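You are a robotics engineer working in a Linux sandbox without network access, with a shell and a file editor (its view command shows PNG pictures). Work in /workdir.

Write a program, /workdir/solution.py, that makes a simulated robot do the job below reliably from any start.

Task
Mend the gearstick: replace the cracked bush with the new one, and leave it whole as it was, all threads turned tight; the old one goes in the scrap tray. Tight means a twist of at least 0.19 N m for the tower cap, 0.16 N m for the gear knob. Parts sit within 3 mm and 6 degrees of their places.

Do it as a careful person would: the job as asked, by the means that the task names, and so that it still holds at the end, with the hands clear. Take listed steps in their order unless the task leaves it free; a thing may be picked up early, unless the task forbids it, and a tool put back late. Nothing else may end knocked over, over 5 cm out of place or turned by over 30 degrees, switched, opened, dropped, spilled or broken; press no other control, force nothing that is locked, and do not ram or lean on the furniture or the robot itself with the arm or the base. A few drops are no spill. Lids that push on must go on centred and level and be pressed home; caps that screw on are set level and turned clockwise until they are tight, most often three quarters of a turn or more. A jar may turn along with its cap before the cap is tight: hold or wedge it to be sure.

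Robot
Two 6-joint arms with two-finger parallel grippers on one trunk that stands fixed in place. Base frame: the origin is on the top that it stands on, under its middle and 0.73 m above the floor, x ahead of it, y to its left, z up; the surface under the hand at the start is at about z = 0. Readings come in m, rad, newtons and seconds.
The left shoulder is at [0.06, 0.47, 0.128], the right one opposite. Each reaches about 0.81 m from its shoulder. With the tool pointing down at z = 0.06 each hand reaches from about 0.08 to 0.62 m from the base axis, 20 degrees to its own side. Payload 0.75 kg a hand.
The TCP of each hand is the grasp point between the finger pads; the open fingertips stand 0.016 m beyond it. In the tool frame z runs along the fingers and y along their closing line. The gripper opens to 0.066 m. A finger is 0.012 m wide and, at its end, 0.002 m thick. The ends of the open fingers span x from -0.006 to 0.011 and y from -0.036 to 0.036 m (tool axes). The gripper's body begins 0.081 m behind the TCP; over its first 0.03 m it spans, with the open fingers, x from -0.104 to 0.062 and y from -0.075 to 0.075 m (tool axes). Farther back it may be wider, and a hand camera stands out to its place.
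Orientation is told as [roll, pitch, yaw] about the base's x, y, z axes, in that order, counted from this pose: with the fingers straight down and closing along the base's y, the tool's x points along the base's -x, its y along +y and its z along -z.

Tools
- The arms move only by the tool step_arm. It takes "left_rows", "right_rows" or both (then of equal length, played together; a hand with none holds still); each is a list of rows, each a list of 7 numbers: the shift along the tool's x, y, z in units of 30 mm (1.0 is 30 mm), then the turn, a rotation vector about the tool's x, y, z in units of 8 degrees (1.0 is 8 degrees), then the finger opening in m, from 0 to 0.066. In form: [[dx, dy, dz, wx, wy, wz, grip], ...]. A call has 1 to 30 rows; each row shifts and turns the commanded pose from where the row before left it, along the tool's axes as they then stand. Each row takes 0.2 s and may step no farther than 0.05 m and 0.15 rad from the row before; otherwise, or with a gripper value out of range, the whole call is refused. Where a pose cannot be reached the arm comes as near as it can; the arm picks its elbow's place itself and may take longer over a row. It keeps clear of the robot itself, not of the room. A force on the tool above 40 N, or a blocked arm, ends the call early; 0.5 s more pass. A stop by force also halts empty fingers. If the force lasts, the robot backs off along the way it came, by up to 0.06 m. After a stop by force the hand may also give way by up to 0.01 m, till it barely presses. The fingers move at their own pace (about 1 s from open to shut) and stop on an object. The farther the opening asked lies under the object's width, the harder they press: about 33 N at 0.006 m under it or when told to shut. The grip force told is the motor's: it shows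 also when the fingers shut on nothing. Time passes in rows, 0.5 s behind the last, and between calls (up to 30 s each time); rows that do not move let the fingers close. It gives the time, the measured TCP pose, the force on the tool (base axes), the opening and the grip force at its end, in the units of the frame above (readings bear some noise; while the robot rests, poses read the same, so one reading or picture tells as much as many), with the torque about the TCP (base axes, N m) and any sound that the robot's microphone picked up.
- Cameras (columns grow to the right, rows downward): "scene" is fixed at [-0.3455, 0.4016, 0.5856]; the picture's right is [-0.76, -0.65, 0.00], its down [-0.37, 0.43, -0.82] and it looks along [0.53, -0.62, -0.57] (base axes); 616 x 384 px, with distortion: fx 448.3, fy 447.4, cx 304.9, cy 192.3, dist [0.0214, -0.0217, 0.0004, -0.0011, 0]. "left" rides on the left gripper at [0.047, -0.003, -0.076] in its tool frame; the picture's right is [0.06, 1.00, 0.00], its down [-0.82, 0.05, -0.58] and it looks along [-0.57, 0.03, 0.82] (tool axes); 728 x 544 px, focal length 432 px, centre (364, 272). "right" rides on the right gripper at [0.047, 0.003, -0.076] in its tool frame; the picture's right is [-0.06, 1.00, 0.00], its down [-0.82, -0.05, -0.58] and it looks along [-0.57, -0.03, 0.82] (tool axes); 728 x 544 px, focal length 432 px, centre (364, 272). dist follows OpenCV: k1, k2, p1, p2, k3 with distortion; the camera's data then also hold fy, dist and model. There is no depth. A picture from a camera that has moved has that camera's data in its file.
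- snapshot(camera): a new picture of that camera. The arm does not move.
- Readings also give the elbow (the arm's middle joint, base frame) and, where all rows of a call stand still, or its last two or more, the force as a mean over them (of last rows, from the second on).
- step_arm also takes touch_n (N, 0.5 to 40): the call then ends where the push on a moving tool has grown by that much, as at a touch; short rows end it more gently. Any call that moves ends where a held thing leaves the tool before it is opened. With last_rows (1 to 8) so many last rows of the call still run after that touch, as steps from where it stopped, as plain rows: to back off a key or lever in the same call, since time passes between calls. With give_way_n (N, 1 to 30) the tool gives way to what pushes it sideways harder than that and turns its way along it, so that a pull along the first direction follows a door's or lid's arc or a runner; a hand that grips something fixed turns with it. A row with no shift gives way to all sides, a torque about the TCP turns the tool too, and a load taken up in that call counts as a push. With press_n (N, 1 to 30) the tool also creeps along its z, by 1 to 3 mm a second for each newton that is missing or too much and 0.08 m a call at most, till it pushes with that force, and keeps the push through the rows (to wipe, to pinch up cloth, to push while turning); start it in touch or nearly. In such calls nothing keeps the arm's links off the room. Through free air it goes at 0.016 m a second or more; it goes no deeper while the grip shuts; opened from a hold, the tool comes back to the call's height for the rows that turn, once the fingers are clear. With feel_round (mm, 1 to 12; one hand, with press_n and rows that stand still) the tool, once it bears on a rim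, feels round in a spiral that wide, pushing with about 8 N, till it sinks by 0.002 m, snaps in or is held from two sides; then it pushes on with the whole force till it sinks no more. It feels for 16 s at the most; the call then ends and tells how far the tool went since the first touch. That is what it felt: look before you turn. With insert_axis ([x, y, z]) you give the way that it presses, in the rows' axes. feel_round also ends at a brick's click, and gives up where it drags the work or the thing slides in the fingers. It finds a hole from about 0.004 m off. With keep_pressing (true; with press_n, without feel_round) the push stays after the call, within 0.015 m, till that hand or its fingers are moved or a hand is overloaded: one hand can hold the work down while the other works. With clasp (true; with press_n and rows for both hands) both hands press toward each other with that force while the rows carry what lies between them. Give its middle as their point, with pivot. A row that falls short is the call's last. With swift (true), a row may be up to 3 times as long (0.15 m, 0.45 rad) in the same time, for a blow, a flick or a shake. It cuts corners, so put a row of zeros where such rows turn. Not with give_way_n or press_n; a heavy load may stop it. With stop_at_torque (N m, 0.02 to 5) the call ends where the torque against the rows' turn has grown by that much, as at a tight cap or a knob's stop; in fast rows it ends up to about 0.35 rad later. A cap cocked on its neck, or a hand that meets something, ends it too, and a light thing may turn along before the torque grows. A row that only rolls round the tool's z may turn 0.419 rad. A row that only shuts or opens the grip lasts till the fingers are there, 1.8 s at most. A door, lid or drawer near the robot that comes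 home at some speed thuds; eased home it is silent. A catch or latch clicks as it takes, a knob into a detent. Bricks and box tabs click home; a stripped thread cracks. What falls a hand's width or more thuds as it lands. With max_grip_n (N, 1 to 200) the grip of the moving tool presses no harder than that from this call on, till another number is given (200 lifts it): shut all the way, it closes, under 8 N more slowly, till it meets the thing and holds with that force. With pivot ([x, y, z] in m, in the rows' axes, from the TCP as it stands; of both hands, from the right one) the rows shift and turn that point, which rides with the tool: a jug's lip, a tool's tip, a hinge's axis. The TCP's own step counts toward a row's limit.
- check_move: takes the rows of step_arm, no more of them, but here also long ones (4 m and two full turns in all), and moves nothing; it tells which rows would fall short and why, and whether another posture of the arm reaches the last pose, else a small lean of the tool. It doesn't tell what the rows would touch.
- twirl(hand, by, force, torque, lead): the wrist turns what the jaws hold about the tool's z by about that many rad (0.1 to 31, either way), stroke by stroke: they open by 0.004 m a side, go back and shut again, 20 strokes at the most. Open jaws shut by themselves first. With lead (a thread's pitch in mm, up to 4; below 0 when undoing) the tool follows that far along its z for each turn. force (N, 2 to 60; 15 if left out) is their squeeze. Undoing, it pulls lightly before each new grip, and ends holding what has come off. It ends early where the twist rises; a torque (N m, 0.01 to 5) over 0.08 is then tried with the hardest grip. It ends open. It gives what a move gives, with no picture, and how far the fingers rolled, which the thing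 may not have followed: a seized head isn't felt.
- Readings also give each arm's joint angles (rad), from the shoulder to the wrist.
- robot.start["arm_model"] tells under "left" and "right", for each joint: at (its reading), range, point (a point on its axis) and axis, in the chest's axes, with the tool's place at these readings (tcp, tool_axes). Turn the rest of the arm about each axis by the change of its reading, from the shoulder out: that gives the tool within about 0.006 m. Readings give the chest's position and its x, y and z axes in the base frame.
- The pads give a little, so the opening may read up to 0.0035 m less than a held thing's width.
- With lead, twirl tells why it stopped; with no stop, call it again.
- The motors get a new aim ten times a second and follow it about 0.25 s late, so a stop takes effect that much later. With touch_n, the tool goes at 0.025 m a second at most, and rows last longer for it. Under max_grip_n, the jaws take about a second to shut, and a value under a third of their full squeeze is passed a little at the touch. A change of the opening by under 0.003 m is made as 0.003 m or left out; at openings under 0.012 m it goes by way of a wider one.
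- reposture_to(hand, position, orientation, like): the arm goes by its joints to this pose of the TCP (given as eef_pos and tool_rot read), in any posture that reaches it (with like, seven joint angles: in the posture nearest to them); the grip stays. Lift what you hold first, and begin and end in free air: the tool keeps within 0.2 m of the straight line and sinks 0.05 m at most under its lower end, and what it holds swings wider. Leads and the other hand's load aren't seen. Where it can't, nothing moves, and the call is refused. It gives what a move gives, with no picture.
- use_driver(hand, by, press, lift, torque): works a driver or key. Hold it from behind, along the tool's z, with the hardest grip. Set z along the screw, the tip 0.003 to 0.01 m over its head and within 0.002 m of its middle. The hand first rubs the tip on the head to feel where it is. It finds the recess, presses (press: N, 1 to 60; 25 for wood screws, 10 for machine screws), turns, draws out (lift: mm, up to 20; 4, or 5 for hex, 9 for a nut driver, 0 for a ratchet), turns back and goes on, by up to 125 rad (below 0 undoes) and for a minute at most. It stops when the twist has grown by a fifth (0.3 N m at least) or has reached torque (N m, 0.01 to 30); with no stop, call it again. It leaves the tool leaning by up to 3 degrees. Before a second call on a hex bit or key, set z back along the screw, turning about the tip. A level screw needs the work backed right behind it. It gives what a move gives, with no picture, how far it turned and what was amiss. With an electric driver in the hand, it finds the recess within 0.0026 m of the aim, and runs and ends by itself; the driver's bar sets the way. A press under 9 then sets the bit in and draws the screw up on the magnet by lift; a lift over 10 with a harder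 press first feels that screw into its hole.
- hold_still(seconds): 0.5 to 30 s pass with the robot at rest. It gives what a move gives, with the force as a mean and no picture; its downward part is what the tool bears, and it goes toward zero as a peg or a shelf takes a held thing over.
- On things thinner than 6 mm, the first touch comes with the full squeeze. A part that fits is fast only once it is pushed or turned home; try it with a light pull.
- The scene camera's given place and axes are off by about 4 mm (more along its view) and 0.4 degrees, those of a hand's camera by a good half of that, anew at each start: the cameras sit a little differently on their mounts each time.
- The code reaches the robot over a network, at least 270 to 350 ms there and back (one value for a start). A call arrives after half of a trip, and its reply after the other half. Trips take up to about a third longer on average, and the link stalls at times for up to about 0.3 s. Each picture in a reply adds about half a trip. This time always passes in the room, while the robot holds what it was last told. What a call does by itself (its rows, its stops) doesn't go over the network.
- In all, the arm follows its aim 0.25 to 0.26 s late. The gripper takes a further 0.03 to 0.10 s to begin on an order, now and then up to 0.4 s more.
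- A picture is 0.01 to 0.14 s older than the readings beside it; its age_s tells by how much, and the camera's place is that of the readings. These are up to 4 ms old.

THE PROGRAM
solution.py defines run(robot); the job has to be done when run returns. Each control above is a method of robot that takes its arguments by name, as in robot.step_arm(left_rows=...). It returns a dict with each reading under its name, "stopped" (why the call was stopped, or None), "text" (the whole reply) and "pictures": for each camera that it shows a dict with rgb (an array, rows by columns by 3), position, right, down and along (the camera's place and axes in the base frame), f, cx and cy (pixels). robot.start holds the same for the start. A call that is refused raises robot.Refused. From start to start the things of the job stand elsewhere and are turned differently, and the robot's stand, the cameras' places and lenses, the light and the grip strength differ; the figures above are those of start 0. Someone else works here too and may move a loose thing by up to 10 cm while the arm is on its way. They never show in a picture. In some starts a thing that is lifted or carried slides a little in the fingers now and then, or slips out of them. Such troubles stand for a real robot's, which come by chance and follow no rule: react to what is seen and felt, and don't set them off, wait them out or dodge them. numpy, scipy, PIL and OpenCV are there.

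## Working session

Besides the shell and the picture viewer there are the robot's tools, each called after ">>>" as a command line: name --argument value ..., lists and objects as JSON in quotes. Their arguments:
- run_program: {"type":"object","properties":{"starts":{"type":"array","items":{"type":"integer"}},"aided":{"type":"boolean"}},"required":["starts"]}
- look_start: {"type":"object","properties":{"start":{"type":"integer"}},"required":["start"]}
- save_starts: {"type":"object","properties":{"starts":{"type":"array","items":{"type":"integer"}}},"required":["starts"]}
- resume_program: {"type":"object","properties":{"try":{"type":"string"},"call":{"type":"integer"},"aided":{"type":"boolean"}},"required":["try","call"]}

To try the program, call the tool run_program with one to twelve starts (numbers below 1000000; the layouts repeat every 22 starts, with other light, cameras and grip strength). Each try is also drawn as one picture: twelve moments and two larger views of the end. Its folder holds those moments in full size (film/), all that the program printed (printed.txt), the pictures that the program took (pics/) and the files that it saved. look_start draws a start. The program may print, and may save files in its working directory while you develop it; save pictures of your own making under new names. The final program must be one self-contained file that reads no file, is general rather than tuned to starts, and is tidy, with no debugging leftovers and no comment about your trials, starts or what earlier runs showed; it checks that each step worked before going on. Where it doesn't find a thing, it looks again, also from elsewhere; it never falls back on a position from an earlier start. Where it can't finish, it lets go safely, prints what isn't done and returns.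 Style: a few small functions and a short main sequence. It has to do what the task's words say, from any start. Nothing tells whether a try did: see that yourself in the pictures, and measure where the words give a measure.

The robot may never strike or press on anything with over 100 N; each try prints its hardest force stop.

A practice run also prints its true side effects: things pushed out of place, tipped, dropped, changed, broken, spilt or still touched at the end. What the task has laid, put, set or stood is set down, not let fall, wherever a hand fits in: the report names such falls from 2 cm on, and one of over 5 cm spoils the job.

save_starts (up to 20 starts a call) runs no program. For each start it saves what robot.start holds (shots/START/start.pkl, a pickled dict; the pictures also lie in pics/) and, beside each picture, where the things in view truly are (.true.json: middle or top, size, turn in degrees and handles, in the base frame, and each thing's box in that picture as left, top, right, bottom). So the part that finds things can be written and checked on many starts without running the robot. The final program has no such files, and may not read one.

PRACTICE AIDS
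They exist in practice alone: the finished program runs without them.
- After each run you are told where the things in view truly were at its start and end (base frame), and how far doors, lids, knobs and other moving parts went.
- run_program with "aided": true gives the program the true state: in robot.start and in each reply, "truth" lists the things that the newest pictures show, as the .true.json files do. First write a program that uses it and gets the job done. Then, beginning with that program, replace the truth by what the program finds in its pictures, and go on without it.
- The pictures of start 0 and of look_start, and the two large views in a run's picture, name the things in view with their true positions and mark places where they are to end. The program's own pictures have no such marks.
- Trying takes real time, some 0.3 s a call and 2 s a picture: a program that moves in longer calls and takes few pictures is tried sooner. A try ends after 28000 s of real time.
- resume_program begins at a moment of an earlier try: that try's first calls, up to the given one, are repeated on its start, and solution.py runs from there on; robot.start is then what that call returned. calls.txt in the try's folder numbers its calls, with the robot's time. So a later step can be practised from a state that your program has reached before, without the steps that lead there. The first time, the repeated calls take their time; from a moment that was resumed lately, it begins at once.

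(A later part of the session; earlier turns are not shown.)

```bash
cd /workdir; dev/R 067_start2014 372 400; echo; dev/R 067_start2015 405 530 "free_spot|choose|locate" 210; echo; dev/R 067_start2019 385 425
```

```text
373 find_part new bush None 
376 find_part new bush [50.0 246.8 15.0] ax[1.5 0.4 88.5] 
376 pick_up new bush left
378 choose wrist-12 lean17 short0
382 find_part new bush [55.2 251.9 21.6] ax[2.2 -1.2 87.5] 
383 choose wrist1 lean17 short0
388 find_part new bush None 
388 MISHAP the new bush is not as it was seen
388 let_go left
392 put_on new bush
395 locate sc0.84 c0.83 g[136.8 -5.4] yaw-175.7 sag0.5 
395 is_plain 0.96
395 height_on_lever new bush None sc0.55 c0.74 
398 find_part new bush None 

405 slide True to 163 l p[126.4 -14.5 162.4] w30.7 Fz4 Mz-0.11 q7 -0.03 | 192.2/4 191.0/2 183.8/4 180.1/2 177.8/4 173.1/3 167.0/2 165.6/4 162.4/4
410 slide True to 96 l p[125.8 -13.7 93.1] w30.7 Fz-1 Mz0.00 q7 -0.04 | 148.1/3 132.8/3 117.5/4 103.4/4 93.1/-1
418 touch_down 6 to 66 l p[124.9 -15.0 85.5] w30.7 Fz12 Mz0.08 q7 -0.04 | 91.3/-1 88.5/6 88.2/6 88.1/10 87.2/8 87.2/8 86.3/9(2,1) 85.5/12
419 stir l p[132.8 -13.2 84.8] w28.0 Fz11 Mz0.22 q7 -1.33
420 stir l p[124.9 -9.8 84.3] w27.9 Fz16 Mz-0.23 q7 -0.04
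421 stir l p[135.7 -11.9 85.1] w25.1 Fz12 Mz0.16 q7 -1.33
422 stir l p[124.9 -7.2 84.4] w24.9 Fz16 Mz-0.19 q7 -0.04
423 !! stopped in row 11 (left hand): the held thing left the tool; 
423 MISHAP stopped in row 11 (left hand): the held thing left the tool; 
423 let_go left
427 put_on new bush
430 is_plain 0.48
430 height_on_lever new bush 5.8 sc0.51 c0.97 
434 is_plain 0.52
434 height_on_lever new bush 3.1 sc0.54 c0.94 
434 take_off new bush
437 lift_off new bush left
440 is_plain 0.54
440 height_on_lever new bush 4.2 sc0.58 c0.94 
451 grasp l p[125.5 -16.3 82.3] w30.5 Fz5 Mz0.06 q7 -0.04
461 slide True to 220 l p[124.8 -16.9 221.9] w30.5 F
462 check_hold [-2.6 0.1 10.7] tilt-1.8 sc0.76 c0.85 l p[124.8 -16.9 221.9] w30.5 Fz-2 Mz0.09 q7 -0.03 
462 set_down left
479 touch_down 6 to 1 l p[286.6 181.3 18.6] w30.4 Fz10 Mz0.06 q7 -1.79 | 50.5/-2 48.2/4 45.5/4 42.3/4 38.7/4 36.0/4 33.7/4 29.5/1 27.3/5 24.5/3 22.0/4 19.7/6 18.6/10
483 MISHAP the new bush is not on its seat
483 put_on new bush
487 is_plain 1.01
487 height_on_lever new bush None sc0.54 c0.65 
490 find_part new bush [279.9 189.6 14.0] ax[-0.9 -0.6 89.0] 
490 pick_up new bush left
496 find_part new bush [282.6 182.6 8.7] ax[-0.4 -1.7 88.3] 
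499 find_part new bush [283.0 181.8 8.4] ax[-0.3 -2.1 87.9] 
506 grasp l p[283.5 181.7 24.8] w30.7 Fz1 Mz0.00 q7 -0.96
508 check_hold [-0.6 -0.1 15.6] tilt-2.0 sc0.82 c0.85 l p[282.9 183.0 62.4] w30.7 Fz-6 Mz-0.07 q7 -0.95 
508 lower_onto_lever new bush left
513 check_hold [-0.6 -0.1 15.6] tilt-2.2 sc0.80 c0.91 l p[126.5 -15.4 205.1] w30.7 Fz4 Mz-0.10 q7 -0.03 
523 slide True to 163 l p[128.1 -15.6 162.3] w30.7 Fz2 Mz-0.03 q7 -0.04 | 188.4/3 182.8/2 176.9/3 171.9/2 166.8/1 162.3/2
528 slide True to 96 l p[125.8 -15.5 94.4] w30.7 Fz4 Mz0.05 q7 -0.04 | 147.9/3 136.9/4 121.2/3 106.6/4 94.4/4

385 locate sc0.87 g[181.8 34.1] yaw-0.9 sag0.5 
385 height_on_lever spring None sc0.50 
388 find_part spring None 
391 find_part spring None 
394 find_part spring [266.6 272.9 8.8] ax[-0.5 -1.4 88.6] 
394 pick_up spring left
396 choose wrist-1 lean0 short0
399 find_part spring [267.2 269.9 19.3] ax[-0.4 0.3 89.4] 
400 choose wrist-1 lean0 short0
402 find_part spring [267.3 269.5 19.0] ax[-0.6 -0.1 89.4] 
407 MISHAP the spring is not in the fingers
407 let_go left
411 put_on spring
414 locate sc0.89 c0.77 g[181.8 34.5] yaw-0.7 sag0.4 
414 height_on_lever spring None sc0.42 
417 find_part spring None 
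420 find_part spring None 
423 find_part spring [206.0 308.4 9.0] ax[-1.6 -0.8 88.2] 
423 pick_up spring left
425 choose wrist3 lean0 short0
```

```bash
cd /workdir; dev/R 067_start2014 398 440; dev/V 067_start2014 382 388
```

```text
398 find_part new bush None 
401 find_part new bush [130.1 279.8 21.8] ax[1.2 -0.9 88.5] 
401 pick_up new bush left
403 choose wrist-96 lean-17 short0
407 find_part new bush [133.0 277.3 22.3] ax[-1.0 0.1 89.0] 
408 choose wrist9 lean17 short0
412 find_part new bush [131.0 280.5 21.6] ax[3.8 3.0 85.1] 
418 grasp l p[132.0 277.7 30.5] w30.6 Fz4 Mz-0.01 q7 0.04
420 check_hold [0.3 -0.0 10.3] tilt17.3 sc0.78 c0.77 l p[131.5 278.3 70.6] w30.6 Fz-5 Mz-0.03 q7 0.04 
420 set_down left
421 choose wrist89 lean17 short0
432 touch_down 16 to -0 l p[190.2 253.4 31.2] w30.6 Fz18 Mz0.11 q7 0.99 | 50.8/-2 46.8/3 43.5/3 39.7/2 37.1/3 34.1/3 31.4/6 31.2/18
439 find_part new bush [181.8 257.4 19.5] ax[-1.7 4.7 85.0] 
439 pick_up new bush left
```

View /workdir/pics/m.png

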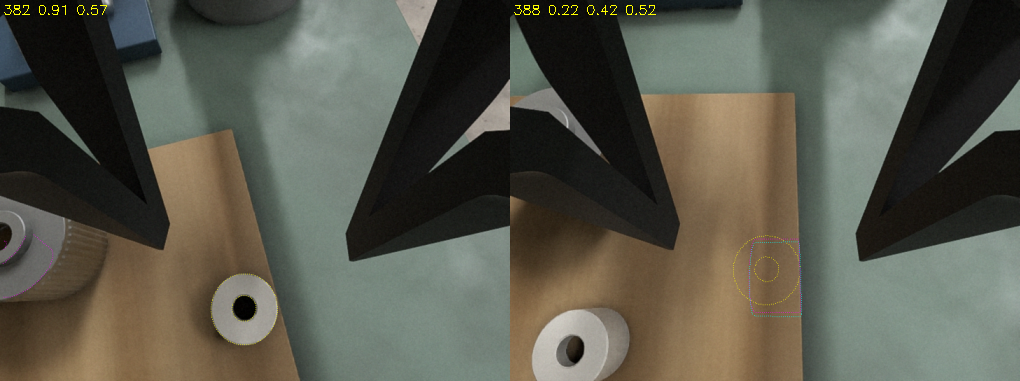

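```bash
cd /workdir; cp dev/sol.py solution.py; python3 -m pyflakes solution.py 2>&1 | head; awk 'length>120{print FNR}' solution.py; grep -n "open(\|pickle\|truth\|debug\|TODO" solution.py; md5sum solution.py
```

```text
python3.13: No module named pyflakes
bbe278559218a2c094bced31ba8d50d2  solution.py
```

>>> run_program --starts '[3000,3001,3002,3003,3004,3005,3006,3007,3008,3009,3010]'

```text
start 3000: the program ran to its end; ended at 1820 s after 1258 calls; force stops 0; side effects: none; picture: runs/068_start3000/film.png
truly, at the start (base frame, m): gearstick middle [0.13, -0.015, 0.031], turned -90.0 degrees; gear lever rod middle [0.13, -0.015, 0.093], turned -90.0 degrees; new bush middle [0.164, 0.094, 0.016], turned -7.0 degrees; lever gaiter middle [0.13, -0.015, 0.113], turned -90.0 degrees; tower cap middle [0.13, -0.015, 0.077], turned -90.0 degrees; gear knob middle [0.13, -0.015, 0.169], turned -90.0 degrees; scrap tray top [0.047, -0.214, 0.004], turned 95.0 degrees; gearstick leaflet middle [0.506, -0.032, 0.133], turned -93.0 degrees; yellow test lead middle [0.303, -0.48, 0.003]; yellow plug middle [0.459, -0.46, 0.007], turned 90.0 degrees; spare parts board middle [0.133, 0.223, 0.005], turned -101.0 degrees; yellow plug middle [0.459, -0.5, 0.007], turned 90.0 degrees; blue test lead middle [0.303, -0.54, 0.003]; blue plug middle [0.459, -0.52, 0.007], turned 90.0 degrees; blue plug middle [0.459, -0.56, 0.007], turned 90.0 degrees; scrap tray middle [0.047, -0.214, 0.018], turned -85.0 degrees
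truly, at the end (base frame, m): gearstick middle [0.13, -0.012, 0.031], turned -89.0 degrees; gear lever rod middle [0.13, -0.012, 0.093], turned -91.0 degrees; lever gaiter middle [0.13, -0.012, 0.113], turned -90.0 degrees; tower cap middle [0.13, -0.012, 0.077], turned 139.0 degrees; gear knob middle [0.13, -0.012, 0.169], turned 26.0 degrees; cracked bush middle [0.044, -0.189, 0.014], turned -82.0 degrees; scrap tray top [0.047, -0.214, 0.004], turned 95.0 degrees; red test lead middle [0.303, 0.45, 0.003]; yellow test lead middle [0.303, -0.48, 0.003]; green test lead middle [0.303, 0.51, 0.003]; spare parts board middle [0.131, 0.226, 0.005], turned -100.0 degrees; red plug middle [0.459, 0.43, 0.007], turned 90.0 degrees; yellow plug middle [0.459, -0.46, 0.007], turned 90.0 degrees; blue test lead middle [0.303, -0.54, 0.003]; red plug middle [0.459, 0.47, 0.007], turned 90.0 degrees; green plug middle [0.459, 0.49, 0.007], turned 90.0 degrees
Trouble (put on the tower cap): the tower cap has slid in the fingers
Trouble (put on the gear knob): the gear knob has slid in the fingers
Trouble (put on the gear knob): the gear knob does not catch its thread
The gearstick is mended.

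start 3001: the program ran to its end; ended at 1501 s after 1008 calls; force stops 0; side effects: none; picture: runs/068_start3001/film.png
truly, at the start (base frame, m): gearstick middle [0.13, -0.015, 0.031], turned -90.0 degrees; gear lever rod middle [0.13, -0.015, 0.093], turned -90.0 degrees; new bush middle [0.161, 0.2, 0.019], turned 136.0 degrees; lever gaiter middle [0.13, -0.015, 0.113], turned -90.0 degrees; tower cap middle [0.13, -0.015, 0.077], turned -90.0 degrees; gear knob middle [0.13, -0.015, 0.169], turned -90.0 degrees; scrap tray top [0.147, -0.249, 0.004], turned 122.0 degrees; gearstick leaflet middle [0.48, 0.043, 0.133], turned -98.0 degrees; yellow test lead middle [0.303, -0.48, 0.003]; yellow plug middle [0.459, -0.46, 0.007], turned 90.0 degrees; yellow plug middle [0.459, -0.5, 0.007], turned 90.0 degrees; scrap tray middle [0.147, -0.249, 0.018], turned -58.0 degrees; blue test lead middle [0.303, -0.54, 0.003]; blue plug middle [0.459, -0.52, 0.007], turned 90.0 degrees; blue plug middle [0.459, -0.56, 0.007], turned 90.0 degrees; spare parts board middle [0.105, 0.22, 0.005], turned -100.0 degrees
truly, at the end (base frame, m): gearstick middle [0.13, -0.012, 0.031], turned -90.0 degrees; gear lever rod middle [0.13, -0.012, 0.093], turned -92.0 degrees; lever gaiter middle [0.13, -0.012, 0.113], turned 44.0 degrees; tower cap middle [0.13, -0.012, 0.077], turned 127.0 degrees; gear knob middle [0.13, -0.012, 0.169], turned -36.0 degrees; cracked bush middle [0.136, -0.234, 0.014], turned -96.0 degrees; scrap tray top [0.147, -0.249, 0.004], turned 122.0 degrees; red test lead middle [0.303, 0.45, 0.003]; yellow test lead middle [0.303, -0.48, 0.003]; scrap tray middle [0.147, -0.249, 0.018], turned -58.0 degrees; green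 test lead middle [0.303, 0.51, 0.003]; red plug middle [0.459, 0.43, 0.007], turned 90.0 degrees; yellow plug middle [0.459, -0.46, 0.007], turned 90.0 degrees; spare parts board middle [0.104, 0.221, 0.005], turned -100.0 degrees; blue test lead middle [0.303, -0.54, 0.003]; red plug middle [0.459, 0.47, 0.007], turned 90.0 degrees
Trouble (put on the gaiter): stopped in row 7 (left hand): the held thing left the tool; the commanded pose is now the measured one
The gearstick is mended.

start 3002: the program ran to its end; ended at 1536 s after 1021 calls; force stops 0; side effects: none; picture: runs/068_start3002/film.png
truly, at the start (base frame, m): gearstick middle [0.13, -0.015, 0.031], turned -90.0 degrees; gear lever rod middle [0.13, -0.015, 0.093], turned -90.0 degrees; new bush middle [-0.023, 0.25, 0.019], turned 139.0 degrees; lever gaiter middle [0.13, -0.015, 0.113], turned -90.0 degrees; tower cap middle [0.13, -0.015, 0.077], turned -90.0 degrees; gear knob middle [0.13, -0.015, 0.169], turned -90.0 degrees; scrap tray top [0.119, -0.275, 0.004], turned 78.0 degrees; gearstick leaflet middle [0.486, -0.072, 0.133], turned -87.0 degrees; yellow plug middle [0.459, -0.46, 0.007], turned 90.0 degrees; yellow plug middle [0.459, -0.5, 0.007], turned 90.0 degrees; yellow test lead middle [0.303, -0.48, 0.003]; blue plug middle [0.459, -0.52, 0.007], turned 90.0 degrees; blue test lead middle [0.303, -0.54, 0.003]; blue plug middle [0.459, -0.56, 0.007], turned 90.0 degrees; spare parts board middle [0.037, 0.212, 0.005], turned -78.0 degrees; scrap tray middle [0.119, -0.275, 0.018], turned -102.0 degrees
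truly, at the end (base frame, m): gearstick middle [0.13, -0.012, 0.031], turned -90.0 degrees; gear lever rod middle [0.13, -0.012, 0.093], turned -91.0 degrees; lever gaiter middle [0.13, -0.012, 0.113], turned -88.0 degrees; tower cap middle [0.13, -0.012, 0.077], turned 131.0 degrees; gear knob middle [0.13, -0.012, 0.169], turned 28.0 degrees; cracked bush middle [0.123, -0.251, 0.014], turned -96.0 degrees; scrap tray top [0.119, -0.275, 0.004], turned 78.0 degrees; red test lead middle [0.303, 0.45, 0.003]; yellow test lead middle [0.303, -0.48, 0.003]; scrap tray middle [0.119, -0.275, 0.018], turned -102.0 degrees; red plug middle [0.459, 0.43, 0.007], turned 90.0 degrees; yellow plug middle [0.459, -0.46, 0.007], turned 90.0 degrees; blue test lead middle [0.303, -0.54, 0.003]; red plug middle [0.459, 0.47, 0.007], turned 90.0 degrees; yellow plug middle [0.459, -0.5, 0.007], turned 90.0 degrees; blue plug middle [0.459, -0.52, 0.007], turned 90.0 degrees
The gearstick is mended.

start 3003: the program ran to its end; ended at 1408 s after 963 calls; force stops 0; side effects: none; picture: runs/068_start3003/film.png
truly, at the start (base frame, m): gearstick middle [0.18, 0.035, 0.031], turned -90.0 degrees; new bush middle [0.045, 0.147, 0.01], turned 35.0 degrees; lever gaiter middle [0.18, 0.035, 0.113], turned -90.0 degrees; tower cap middle [0.18, 0.035, 0.077], turned -90.0 degrees; gear knob middle [0.18, 0.035, 0.169], turned -90.0 degrees; scrap tray top [0.055, -0.24, 0.004], turned 110.0 degrees; spare parts board middle [0.195, 0.254, 0.005], turned -89.0 degrees; gearstick leaflet middle [0.55, 0.048, 0.133], turned -106.0 degrees; yellow test lead middle [0.353, -0.43, 0.003]; yellow plug middle [0.509, -0.41, 0.007], turned 90.0 degrees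; yellow plug middle [0.509, -0.45, 0.007], turned 90.0 degrees; blue test lead middle [0.353, -0.49, 0.003]; blue plug middle [0.509, -0.47, 0.007], turned 90.0 degrees; scrap tray middle [0.055, -0.24, 0.018], turned -70.0 degrees; blue plug middle [0.509, -0.51, 0.007], turned 90.0 degrees; red test lead middle [0.353, 0.5, 0.003]
truly, at the end (base frame, m): gearstick middle [0.181, 0.044, 0.031], turned -87.0 degrees; gear lever rod middle [0.181, 0.044, 0.093], turned -89.0 degrees; lever gaiter middle [0.181, 0.045, 0.113], turned -131.0 degrees; tower cap middle [0.181, 0.044, 0.077], turned 62.0 degrees; gear knob middle [0.181, 0.044, 0.169], turned 9.0 degrees; cracked bush middle [0.053, -0.221, 0.014], turned -75.0 degrees; scrap tray top [0.055, -0.24, 0.004], turned 110.0 degrees; yellow test lead middle [0.353, -0.43, 0.003]; spare parts board middle [0.195, 0.254, 0.005], turned -89.0 degrees; blue test lead middle [0.353, -0.49, 0.003]; red test lead middle [0.353, 0.5, 0.003]; yellow plug middle [0.509, -0.41, 0.007], turned 90.0 degrees; green test lead middle [0.353, 0.56, 0.003]; yellow plug middle [0.509, -0.45, 0.007], turned 90.0 degrees; scrap tray middle [0.055, -0.24, 0.018], turned -70.0 degrees; blue plug middle [0.509, -0.47, 0.007], turned 90.0 degrees
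Trouble (take off the tower cap): stopped in row 2 (left hand): the held thing left the tool; the commanded pose is now the measured one
The gearstick is mended.

start 3004: the program ran to its end; ended at 1414 s after 1006 calls; force stops 0; side effects: none; picture: runs/068_start3004/film.png
truly, at the start (base frame, m): gearstick middle [0.13, -0.015, 0.031], turned -90.0 degrees; new bush middle [0.054, 0.243, 0.019], turned 148.0 degrees; lever gaiter middle [0.13, -0.015, 0.113], turned -90.0 degrees; tower cap middle [0.13, -0.015, 0.077], turned -90.0 degrees; gear knob middle [0.13, -0.015, 0.169], turned -90.0 degrees; scrap tray top [0.153, -0.304, 0.004], turned 129.0 degrees; yellow plug middle [0.459, -0.46, 0.007], turned 90.0 degrees; yellow plug middle [0.459, -0.5, 0.007], turned 90.0 degrees; blue plug middle [0.459, -0.52, 0.007], turned 90.0 degrees; yellow test lead middle [0.303, -0.48, 0.003]; blue plug middle [0.459, -0.56, 0.007], turned 90.0 degrees; blue test lead middle [0.303, -0.54, 0.003]; gearstick leaflet middle [0.496, -0.123, 0.133], turned -88.0 degrees; spare parts board middle [0.137, 0.239, 0.005], turned -89.0 degrees; scrap tray middle [0.153, -0.304, 0.018], turned -51.0 degrees
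truly, at the end (base frame, m): gearstick middle [0.13, -0.014, 0.031], turned -90.0 degrees; gear lever rod middle [0.13, -0.014, 0.093], turned -92.0 degrees; lever gaiter middle [0.13, -0.014, 0.113], turned -86.0 degrees; tower cap middle [0.13, -0.014, 0.077], turned 131.0 degrees; gear knob middle [0.13, -0.014, 0.169], turned 24.0 degrees; cracked bush middle [0.143, -0.284, 0.014], turned -110.0 degrees; scrap tray top [0.153, -0.304, 0.004], turned 129.0 degrees; red test lead middle [0.303, 0.45, 0.003]; scrap tray middle [0.153, -0.304, 0.018], turned -51.0 degrees; yellow test lead middle [0.303, -0.48, 0.003]; spare parts board middle [0.137, 0.239, 0.005], turned -89.0 degrees; green test lead middle [0.303, 0.51, 0.003]; red plug middle [0.459, 0.43, 0.007], turned 90.0 degrees; red plug middle [0.459, 0.47, 0.007], turned 90.0 degrees; yellow plug middle [0.459, -0.46, 0.007], turned 90.0 degrees; blue test lead middle [0.303, -0.54, 0.003]
The gearstick is mended.

start 3005: the program ran to its end; ended at 1563 s after 1125 calls; force stops 0; side effects: none; picture: runs/068_start3005/film.png
truly, at the start (base frame, m): gearstick middle [0.13, -0.015, 0.031], turned -90.0 degrees; gear lever rod middle [0.13, -0.015, 0.093], turned -90.0 degrees; new bush middle [0.086, 0.247, 0.019], turned 1.0 degrees; lever gaiter middle [0.13, -0.015, 0.113], turned -90.0 degrees; tower cap middle [0.13, -0.015, 0.077], turned -90.0 degrees; gear knob middle [0.13, -0.015, 0.169], turned -90.0 degrees; scrap tray top [0.167, -0.27, 0.004], turned 121.0 degrees; gearstick leaflet middle [0.485, -0.015, 0.133], turned -108.0 degrees; yellow test lead middle [0.303, -0.48, 0.003]; scrap tray middle [0.167, -0.27, 0.018], turned -59.0 degrees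; yellow plug middle [0.459, -0.46, 0.007], turned 90.0 degrees; yellow plug middle [0.459, -0.5, 0.007], turned 90.0 degrees; blue test lead middle [0.303, -0.54, 0.003]; blue plug middle [0.459, -0.52, 0.007], turned 90.0 degrees; spare parts board middle [0.066, 0.226, 0.005], turned -122.0 degrees
truly, at the end (base frame, m): gearstick middle [0.131, -0.011, 0.031], turned -89.0 degrees; gear lever rod middle [0.131, -0.011, 0.093], turned -91.0 degrees; lever gaiter middle [0.131, -0.011, 0.113], turned -151.0 degrees; tower cap middle [0.131, -0.011, 0.077], turned 45.0 degrees; gear knob middle [0.131, -0.011, 0.169], turned -79.0 degrees; cracked bush middle [0.159, -0.242, 0.014], turned -111.0 degrees; scrap tray top [0.167, -0.27, 0.004], turned 121.0 degrees; scrap tray middle [0.167, -0.27, 0.018], turned -59.0 degrees; red test lead middle [0.303, 0.45, 0.003]; yellow test lead middle [0.303, -0.48, 0.003]; green test lead middle [0.303, 0.51, 0.003]; red plug middle [0.459, 0.43, 0.007], turned 90.0 degrees; yellow plug middle [0.459, -0.46, 0.007], turned 90.0 degrees; blue test lead middle [0.303, -0.54, 0.003]; red plug middle [0.459, 0.47, 0.007], turned 90.0 degrees; green plug middle [0.459, 0.49, 0.007], turned 90.0 degrees
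Trouble (put on the new bush): the new bush is not as it was seen
Trouble (put on the gaiter): stopped in row 7 (left hand): the held thing left the tool; the commanded pose is now the measured one
The gearstick is mended.

start 3006: the program ran to its end; ended at 1342 s after 951 calls; force stops 0; side effects: none; picture: runs/068_start3006/film.png
truly, at the start (base frame, m): gearstick middle [0.18, 0.035, 0.031], turned -90.0 degrees; gear lever rod middle [0.18, 0.035, 0.093], turned -90.0 degrees; new bush middle [0.115, 0.246, 0.019], turned 53.0 degrees; lever gaiter middle [0.18, 0.035, 0.113], turned -90.0 degrees; tower cap middle [0.18, 0.035, 0.077], turned -90.0 degrees; gear knob middle [0.18, 0.035, 0.169], turned -90.0 degrees; scrap tray top [0.167, -0.182, 0.004], turned 53.0 degrees; gearstick leaflet middle [0.538, 0.133, 0.133], turned -91.0 degrees; scrap tray middle [0.167, -0.182, 0.018], turned -127.0 degrees; yellow test lead middle [0.353, -0.43, 0.003]; spare parts board middle [0.086, 0.25, 0.005], turned -74.0 degrees; yellow plug middle [0.509, -0.41, 0.007], turned 90.0 degrees; yellow plug middle [0.509, -0.45, 0.007], turned 90.0 degrees; blue test lead middle [0.353, -0.49, 0.003]; blue plug middle [0.509, -0.47, 0.007], turned 90.0 degrees; red test lead middle [0.353, 0.5, 0.003]
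truly, at the end (base frame, m): gearstick middle [0.182, 0.041, 0.031], turned -87.0 degrees; gear lever rod middle [0.182, 0.04, 0.093], turned -89.0 degrees; lever gaiter middle [0.182, 0.041, 0.113], turned -87.0 degrees; tower cap middle [0.182, 0.041, 0.077], turned 143.0 degrees; gear knob middle [0.182, 0.04, 0.169], turned -48.0 degrees; cracked bush middle [0.18, -0.175, 0.014], turned -106.0 degrees; scrap tray top [0.167, -0.182, 0.004], turned 53.0 degrees; yellow test lead middle [0.353, -0.43, 0.003]; red test lead middle [0.353, 0.5, 0.003]; blue test lead middle [0.353, -0.49, 0.003]; scrap tray middle [0.167, -0.182, 0.018], turned -127.0 degrees; spare parts board middle [0.086, 0.25, 0.005], turned -74.0 degrees; green test lead middle [0.353, 0.56, 0.003]; yellow plug middle [0.509, -0.41, 0.007], turned 90.0 degrees; yellow plug middle [0.509, -0.45, 0.007], turned 90.0 degrees; red plug middle [0.509, 0.48, 0.007], turned 90.0 degrees
The gearstick is mended.

start 3007: the program ran to its end; ended at 1378 s after 944 calls; force stops 0; side effects: none; picture: runs/068_start3007/film.png
truly, at the start (base frame, m): gearstick middle [0.18, 0.035, 0.031], turned -90.0 degrees; gear lever rod middle [0.18, 0.035, 0.093], turned -90.0 degrees; new bush middle [0.108, 0.23, 0.019], turned -143.0 degrees; lever gaiter middle [0.18, 0.035, 0.113], turned -90.0 degrees; tower cap middle [0.18, 0.035, 0.077], turned -90.0 degrees; gear knob middle [0.18, 0.035, 0.169], turned -90.0 degrees; scrap tray top [0.129, -0.215, 0.004], turned 97.0 degrees; gearstick leaflet middle [0.541, 0.11, 0.133], turned -78.0 degrees; scrap tray middle [0.129, -0.215, 0.018], turned -83.0 degrees; spare parts board middle [0.117, 0.251, 0.005], turned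 -90.0 degrees; yellow test lead middle [0.353, -0.43, 0.003]; yellow plug middle [0.509, -0.41, 0.007], turned 90.0 degrees; red test lead middle [0.353, 0.5, 0.003]; blue test lead middle [0.353, -0.49, 0.003]; yellow plug middle [0.509, -0.45, 0.007], turned 90.0 degrees; blue plug middle [0.509, -0.47, 0.007], turned 90.0 degrees
truly, at the end (base frame, m): gearstick middle [0.18, 0.039, 0.031], turned -89.0 degrees; gear lever rod middle [0.18, 0.039, 0.093], turned -91.0 degrees; lever gaiter middle [0.18, 0.039, 0.113], turned -92.0 degrees; tower cap middle [0.18, 0.039, 0.077], turned 141.0 degrees; gear knob middle [0.18, 0.039, 0.169], turned 25.0 degrees; cracked bush middle [0.12, -0.192, 0.014], turned -90.0 degrees; scrap tray top [0.129, -0.215, 0.004], turned 97.0 degrees; yellow test lead middle [0.353, -0.43, 0.003]; blue test lead middle [0.353, -0.49, 0.003]; spare parts board middle [0.117, 0.25, 0.005], turned -90.0 degrees; scrap tray middle [0.129, -0.215, 0.018], turned -83.0 degrees; yellow plug middle [0.509, -0.41, 0.007], turned 90.0 degrees; yellow plug middle [0.509, -0.45, 0.007], turned 90.0 degrees; blue plug middle [0.509, -0.47, 0.007], turned 90.0 degrees; gearstick leaflet middle [0.541, 0.11, 0.133], turned -78.0 degrees; blue plug middle [0.509, -0.51, 0.007], turned 90.0 degrees
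Trouble (put on the tower cap): stopped in row 3 (left hand): the held thing left the tool; the commanded pose is now the measured one
The gearstick is mended.

start 3008: the program ran to its end; ended at 1384 s after 963 calls; force stops 0; side effects: none; picture: runs/068_start3008/film.png
truly, at the start (base frame, m): gearstick middle [0.13, -0.015, 0.031], turned -90.0 degrees; new bush middle [0.142, 0.161, 0.019], turned -159.0 degrees; lever gaiter middle [0.13, -0.015, 0.113], turned -90.0 degrees; tower cap middle [0.13, -0.015, 0.077], turned -90.0 degrees; gear knob middle [0.13, -0.015, 0.169], turned -90.0 degrees; scrap tray top [0.162, -0.195, 0.004], turned 101.0 degrees; gearstick leaflet middle [0.504, 0.042, 0.133], turned -107.0 degrees; scrap tray middle [0.162, -0.195, 0.018], turned -79.0 degrees; yellow test lead middle [0.303, -0.48, 0.003]; spare parts board middle [0.071, 0.226, 0.005], turned -64.0 degrees; yellow plug middle [0.459, -0.46, 0.007], turned 90.0 degrees; blue test lead middle [0.303, -0.54, 0.003]; yellow plug middle [0.459, -0.5, 0.007], turned 90.0 degrees; blue plug middle [0.459, -0.52, 0.007], turned 90.0 degrees; red plug middle [0.459, 0.43, 0.007], turned 90.0 degrees; red test lead middle [0.303, 0.45, 0.003]
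truly, at the end (base frame, m): gearstick middle [0.128, -0.013, 0.031], turned -91.0 degrees; gear lever rod middle [0.128, -0.013, 0.093], turned -93.0 degrees; lever gaiter middle [0.128, -0.012, 0.113], turned -92.0 degrees; tower cap middle [0.128, -0.013, 0.077], turned 128.0 degrees; gear knob middle [0.128, -0.013, 0.169], turned 27.0 degrees; cracked bush middle [0.154, -0.177, 0.014], turned -95.0 degrees; scrap tray top [0.162, -0.195, 0.004], turned 101.0 degrees; red test lead middle [0.303, 0.45, 0.003]; yellow test lead middle [0.303, -0.48, 0.003]; green test lead middle [0.303, 0.51, 0.003]; scrap tray middle [0.162, -0.195, 0.018], turned -79.0 degrees; red plug middle [0.459, 0.43, 0.007], turned 90.0 degrees; yellow plug middle [0.459, -0.46, 0.007], turned 90.0 degrees; red plug middle [0.459, 0.47, 0.007], turned 90.0 degrees; blue test lead middle [0.303, -0.54, 0.003]; green plug middle [0.459, 0.49, 0.007], turned 90.0 degrees
The gearstick is mended.

start 3009: the program ran to its end; ended at 1321 s after 922 calls; force stops 0; side effects: none; picture: runs/068_start3009/film.png
truly, at the start (base frame, m): gearstick middle [0.18, 0.035, 0.031], turned -90.0 degrees; gear lever rod middle [0.18, 0.035, 0.093], turned -90.0 degrees; new bush middle [0.136, 0.225, 0.019], turned -45.0 degrees; lever gaiter middle [0.18, 0.035, 0.113], turned -90.0 degrees; tower cap middle [0.18, 0.035, 0.077], turned -90.0 degrees; gear knob middle [0.18, 0.035, 0.169], turned -90.0 degrees; scrap tray top [0.187, -0.178, 0.004], turned 62.0 degrees; gearstick leaflet middle [0.544, 0.071, 0.133], turned -111.0 degrees; spare parts board middle [0.212, 0.264, 0.005], turned -114.0 degrees; scrap tray middle [0.187, -0.178, 0.018], turned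 -118.0 degrees; yellow test lead middle [0.353, -0.43, 0.003]; yellow plug middle [0.509, -0.41, 0.007], turned 90.0 degrees; red test lead middle [0.353, 0.5, 0.003]; blue test lead middle [0.353, -0.49, 0.003]; yellow plug middle [0.509, -0.45, 0.007], turned 90.0 degrees; blue plug middle [0.509, -0.47, 0.007], turned 90.0 degrees
truly, at the end (base frame, m): gearstick middle [0.18, 0.036, 0.031], turned -89.0 degrees; gear lever rod middle [0.18, 0.036, 0.093], turned -91.0 degrees; lever gaiter middle [0.18, 0.036, 0.113], turned -92.0 degrees; tower cap middle [0.18, 0.036, 0.077], turned 128.0 degrees; gear knob middle [0.18, 0.036, 0.169], turned 27.0 degrees; cracked bush middle [0.195, -0.175, 0.014], turned -107.0 degrees; scrap tray top [0.187, -0.178, 0.004], turned 62.0 degrees; spare parts board middle [0.212, 0.264, 0.005], turned -114.0 degrees; yellow test lead middle [0.353, -0.43, 0.003]; blue test lead middle [0.353, -0.49, 0.003]; red test lead middle [0.353, 0.5, 0.003]; scrap tray middle [0.187, -0.178, 0.018], turned -118.0 degrees; yellow plug middle [0.509, -0.41, 0.007], turned 90.0 degrees; green test lead middle [0.353, 0.56, 0.003]; yellow plug middle [0.509, -0.45, 0.007], turned 90.0 degrees; blue plug middle [0.509, -0.47, 0.007], turned 90.0 degrees
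The gearstick is mended.

start 3010: the program ran to its end; ended at 1365 s after 970 calls; force stops 0; side effects: none; picture: runs/068_start3010/film.png
truly, at the start (base frame, m): gearstick middle [0.18, 0.035, 0.031], turned -90.0 degrees; gear lever rod middle [0.18, 0.035, 0.093], turned -90.0 degrees; new bush middle [0.164, 0.25, 0.019], turned -163.0 degrees; lever gaiter middle [0.18, 0.035, 0.113], turned -90.0 degrees; tower cap middle [0.18, 0.035, 0.077], turned -90.0 degrees; gear knob middle [0.18, 0.035, 0.169], turned -90.0 degrees; gearstick leaflet middle [0.53, 0.084, 0.133], turned -72.0 degrees; spare parts board middle [0.216, 0.276, 0.005], turned -60.0 degrees; scrap tray middle [0.081, -0.245, 0.018], turned -90.0 degrees; yellow test lead middle [0.353, -0.43, 0.003]; yellow plug middle [0.509, -0.41, 0.007], turned 90.0 degrees; blue test lead middle [0.353, -0.49, 0.003]; yellow plug middle [0.509, -0.45, 0.007], turned 90.0 degrees; blue plug middle [0.509, -0.47, 0.007], turned 90.0 degrees
truly, at the end (base frame, m): gearstick middle [0.18, 0.041, 0.031], turned -89.0 degrees; gear lever rod middle [0.18, 0.041, 0.093], turned -91.0 degrees; lever gaiter middle [0.18, 0.042, 0.113], turned -86.0 degrees; tower cap middle [0.18, 0.041, 0.077], turned 134.0 degrees; gear knob middle [0.18, 0.041, 0.169], turned -177.0 degrees; cracked bush middle [0.083, -0.222, 0.014], turned -74.0 degrees; scrap tray top [0.081, -0.245, 0.004], turned 90.0 degrees; spare parts board middle [0.216, 0.276, 0.005], turned -60.0 degrees; yellow test lead middle [0.353, -0.43, 0.003]; blue test lead middle [0.353, -0.49, 0.003]; scrap tray middle [0.081, -0.245, 0.018], turned -90.0 degrees; yellow plug middle [0.509, -0.41, 0.007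], turned 90.0 degrees; yellow plug middle [0.509, -0.45, 0.007], turned 90.0 degrees; blue plug middle [0.509, -0.47, 0.007], turned 90.0 degrees; blue plug middle [0.509, -0.51, 0.007], turned 90.0 degrees; gearstick leaflet middle [0.53, 0.084, 0.133], turned -72.0 degrees
The gearstick is mended.
```

View /workdir/runs/068_start3000/film.png

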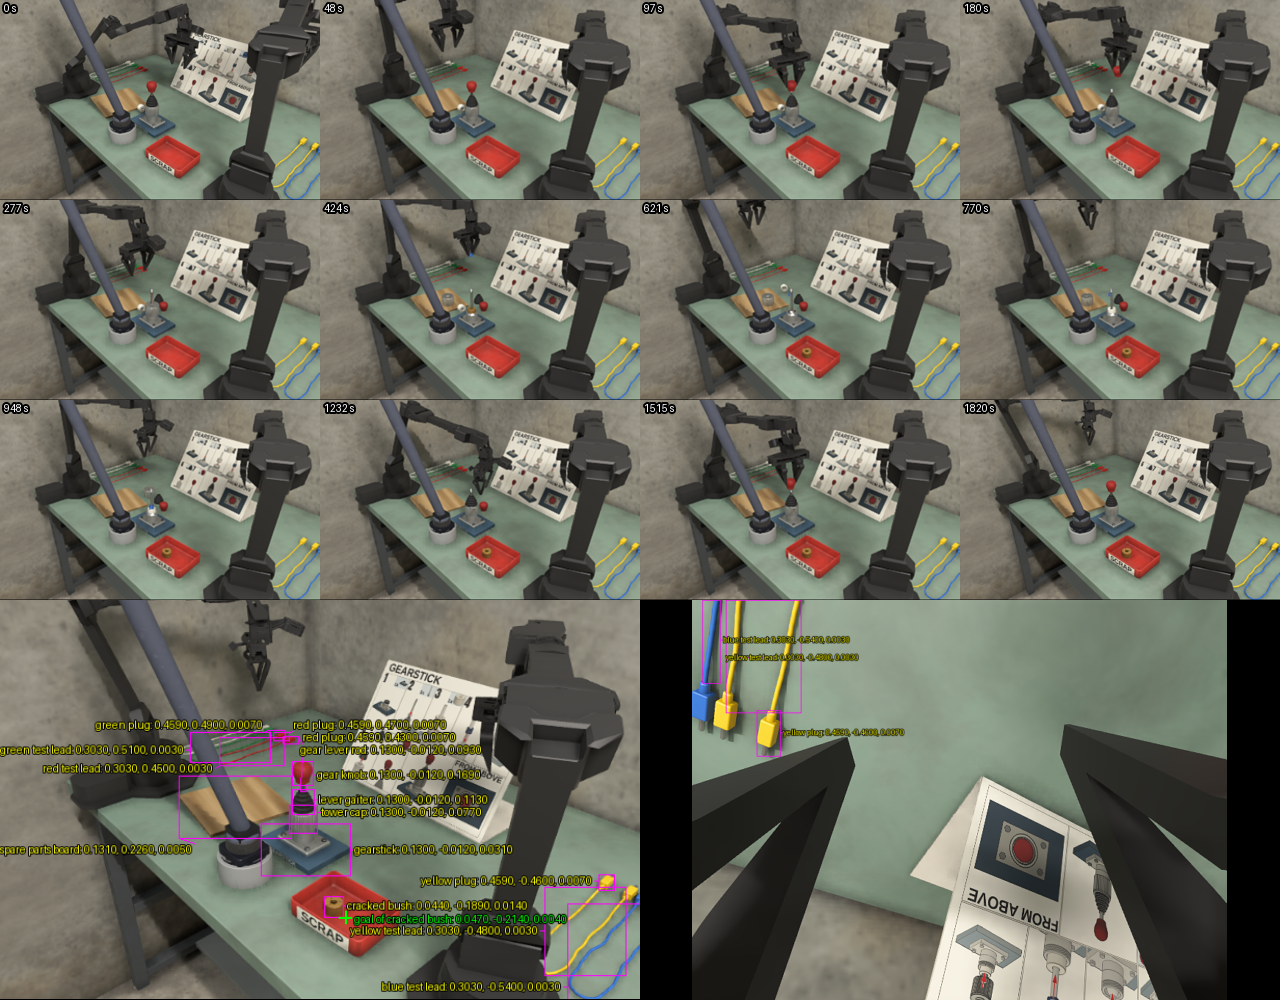

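```bash
cd /workdir; cp dev/sol.py dev/sol_v068.py; cat dev/M; ls runs/068_start3000/pics | grep png | wc -l; ls runs/068_start3000/pics | grep png | tail -40 | tr '\n' ' '; grep -n hold_still runs/068_start3000/calls.txt
```

```text
#!/usr/bin/env python3
"""M run cols scale n1 n2 ... : raw pictures of a try without hooks"""
import sys,glob,os,cv2,numpy as np
d=sorted(glob.glob('/workdir/runs/%s*'%sys.argv[1]))[-1]; c,s=int(sys.argv[2]),float(sys.argv[3]); ims=[]
for n in sys.argv[4:]:
    f=glob.glob(d+'/pics/%03d_*.png'%int(n))[0]; im=cv2.resize(cv2.imread(f)[::-1,::-1].copy(),None,fx=s,fy=s,interpolation=cv2.INTER_AREA); cv2.putText(im,os.path.basename(f)[:-4],(3,14),0,.45,(0,255,255)); ims.append(im)
while len(ims)%c: ims.append(ims[0]*0)
cv2.imwrite('/workdir/pics/m.png',np.vstack([np.hstack(ims[i:i+c]) for i in range(0,len(ims),c)]))
107
608_left.png 609_left.png 610_left.png 613_left.png 618_left.png 621_left.png 628_left.png 633_left.png 637_left.png 661_left.png 662_left.png 665_left.png 671_left.png 674_left.png 681_left.png 686_left.png 687_left.png 818_left.png 819_left.png 822_left.png 830_left.png 833_left.png 843_left.png 848_left.png 849_left.png 875_left.png 876_left.png 879_left.png 887_left.png 890_left.png 902_left.png 907_left.png 910_left.png 934_left.png 937_left.png 944_left.png 947_left.png 959_left.png 964_left.png 965_left.png 579:579 898.9 s hold_still
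846:846 1267.7 s hold_still
956:956 1431.7 s hold_still
```

```bash
cd /workdir; dev/M 068_start3000 4 0.42 843 848 849 875 879 887 890 902 907 910 934 937 944 947 959 964; sed -n '840,850p;905,960p' runs/068_start3000/calls.txt | awk '{printf "%s:%s:%s ",$1,$2,substr($4,1,4)}'
```

```text
840:1254.4:snap 841:1257.4:step 842:1260.6:step 843:1263.4:step 844:1264.7:step 845:1265.0:snap 846:1267.7:hold 847:1268.9:step 848:1269.2:snap 849:1270.5:chec 850:1273.7:step 905:1354.0:step 906:1355.2:step 907:1356.4:step 908:1357.6:step 909:1358.8:step 910:1360.1:step 911:1361.3:step 912:1364.9:step 913:1366.1:step 914:1367.3:step 915:1368.5:step 916:1369.8:step 917:1373.4:step 918:1374.6:step 919:1375.8:step 920:1377.2:step 921:1378.5:step 922:1379.7:step 923:1380.9:step 924:1382.1:step 925:1385.9:step 926:1387.1:step 927:1388.4:step 928:1389.6:step 929:1390.8:step 930:1392.0:step 931:1395.7:step 932:1396.9:step 933:1398.1:step 934:1399.3:step 935:1400.5:step 936:1401.7:step 937:1402.9:step 938:1404.1:step 939:1405.4:step 940:1406.6:step 941:1410.2:step 942:1411.4:step 943:1412.6:step 944:1413.8:step 945:1415.0:step 946:1416.3:step 947:1417.5:step 948:1421.3:step 949:1422.5:step 950:1423.8:step 951:1425.0:step 952:1426.2:step 953:1427.4:step 954:1428.7:step 955:1429.9:step 956:1431.7:hold 957:1432.9:step 958:1434.1:step 959:1435.3:step 960:1436.5:step 
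```

View /workdir/pics/m.png

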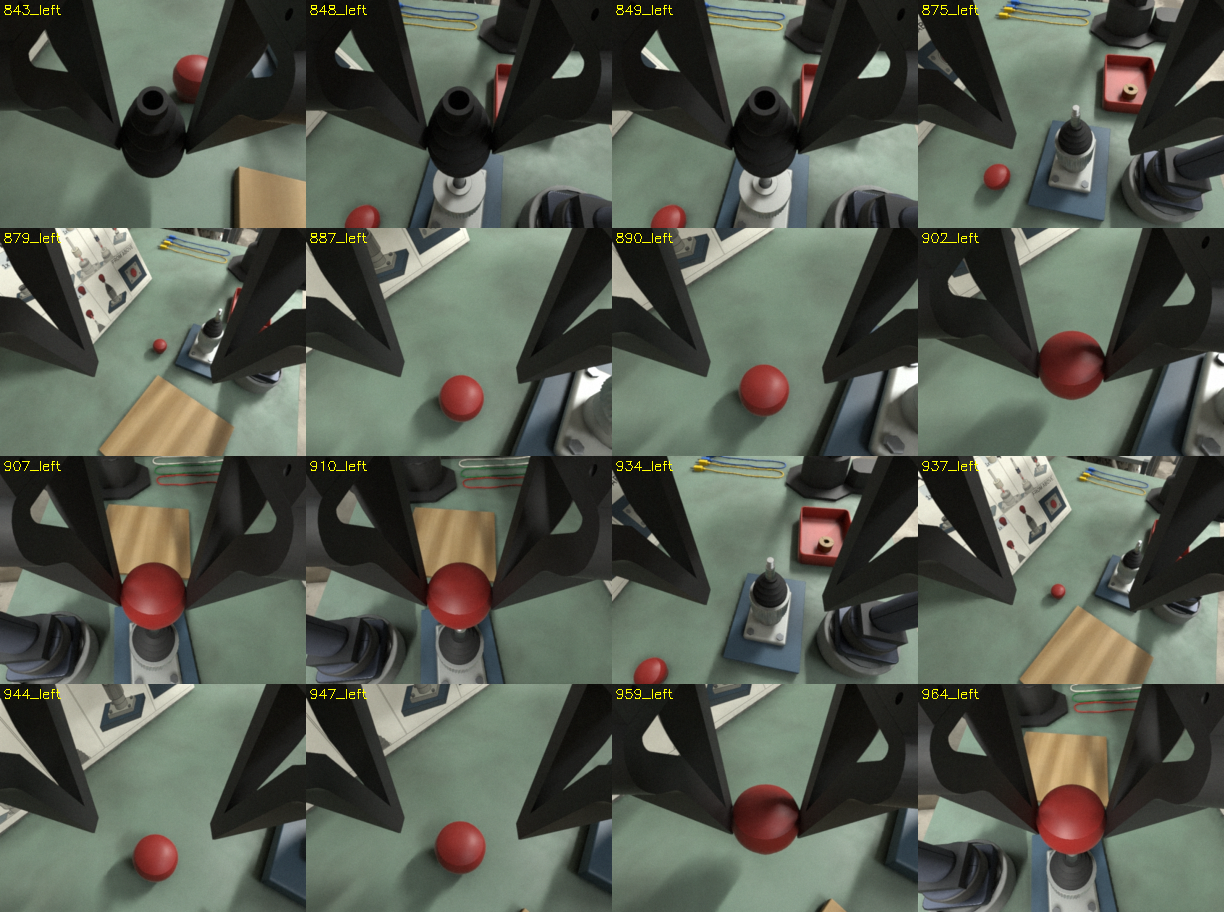

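```bash
cd /workdir; cat > dev/hid.py <<'E'
import sys,glob,os,cv2,numpy as np
ims=[]
for d in sorted(glob.glob('/workdir/runs/%s*'%sys.argv[1])):
    fs=sorted((int(os.path.basename(f).split('_')[0]),f) for f in glob.glob(d+'/pics/*_left.png'))
    ns=[n for n,_ in fs]
    gaps=[i for i in range(len(ns)-1) if ns[i+1]-ns[i]>85]
    g=gaps[-2] if len(gaps)>1 else gaps[-1]
    best=None
    for i in range(g-2,0,-1):
        if ns[i]-ns[i-1]==1:
            im=cv2.imread(fs[i][1])[::-1,::-1].astype(float); c=im[200:470,250:480]
            blue=(c[...,0]>1.7*c[...,2]+10)&(c[...,0]>1.4*c[...,1])
            if blue.sum()>150: best=i; break
    im=cv2.imread(fs[best][1])[::-1,::-1][230:470,265:465].copy()
    cv2.putText(im,d[-4:]+' %d'%ns[best],(3,14),0,.45,(0,255,255)); ims.append(im)
while len(ims)%6: ims.append(ims[0]*0)
cv2.imwrite('/workdir/pics/m.png',np.vstack([np.hstack(ims[i:i+6]) for i in range(0,len(ims),6)]))
E
python dev/hid.py 068
```

```text
(no output)
```

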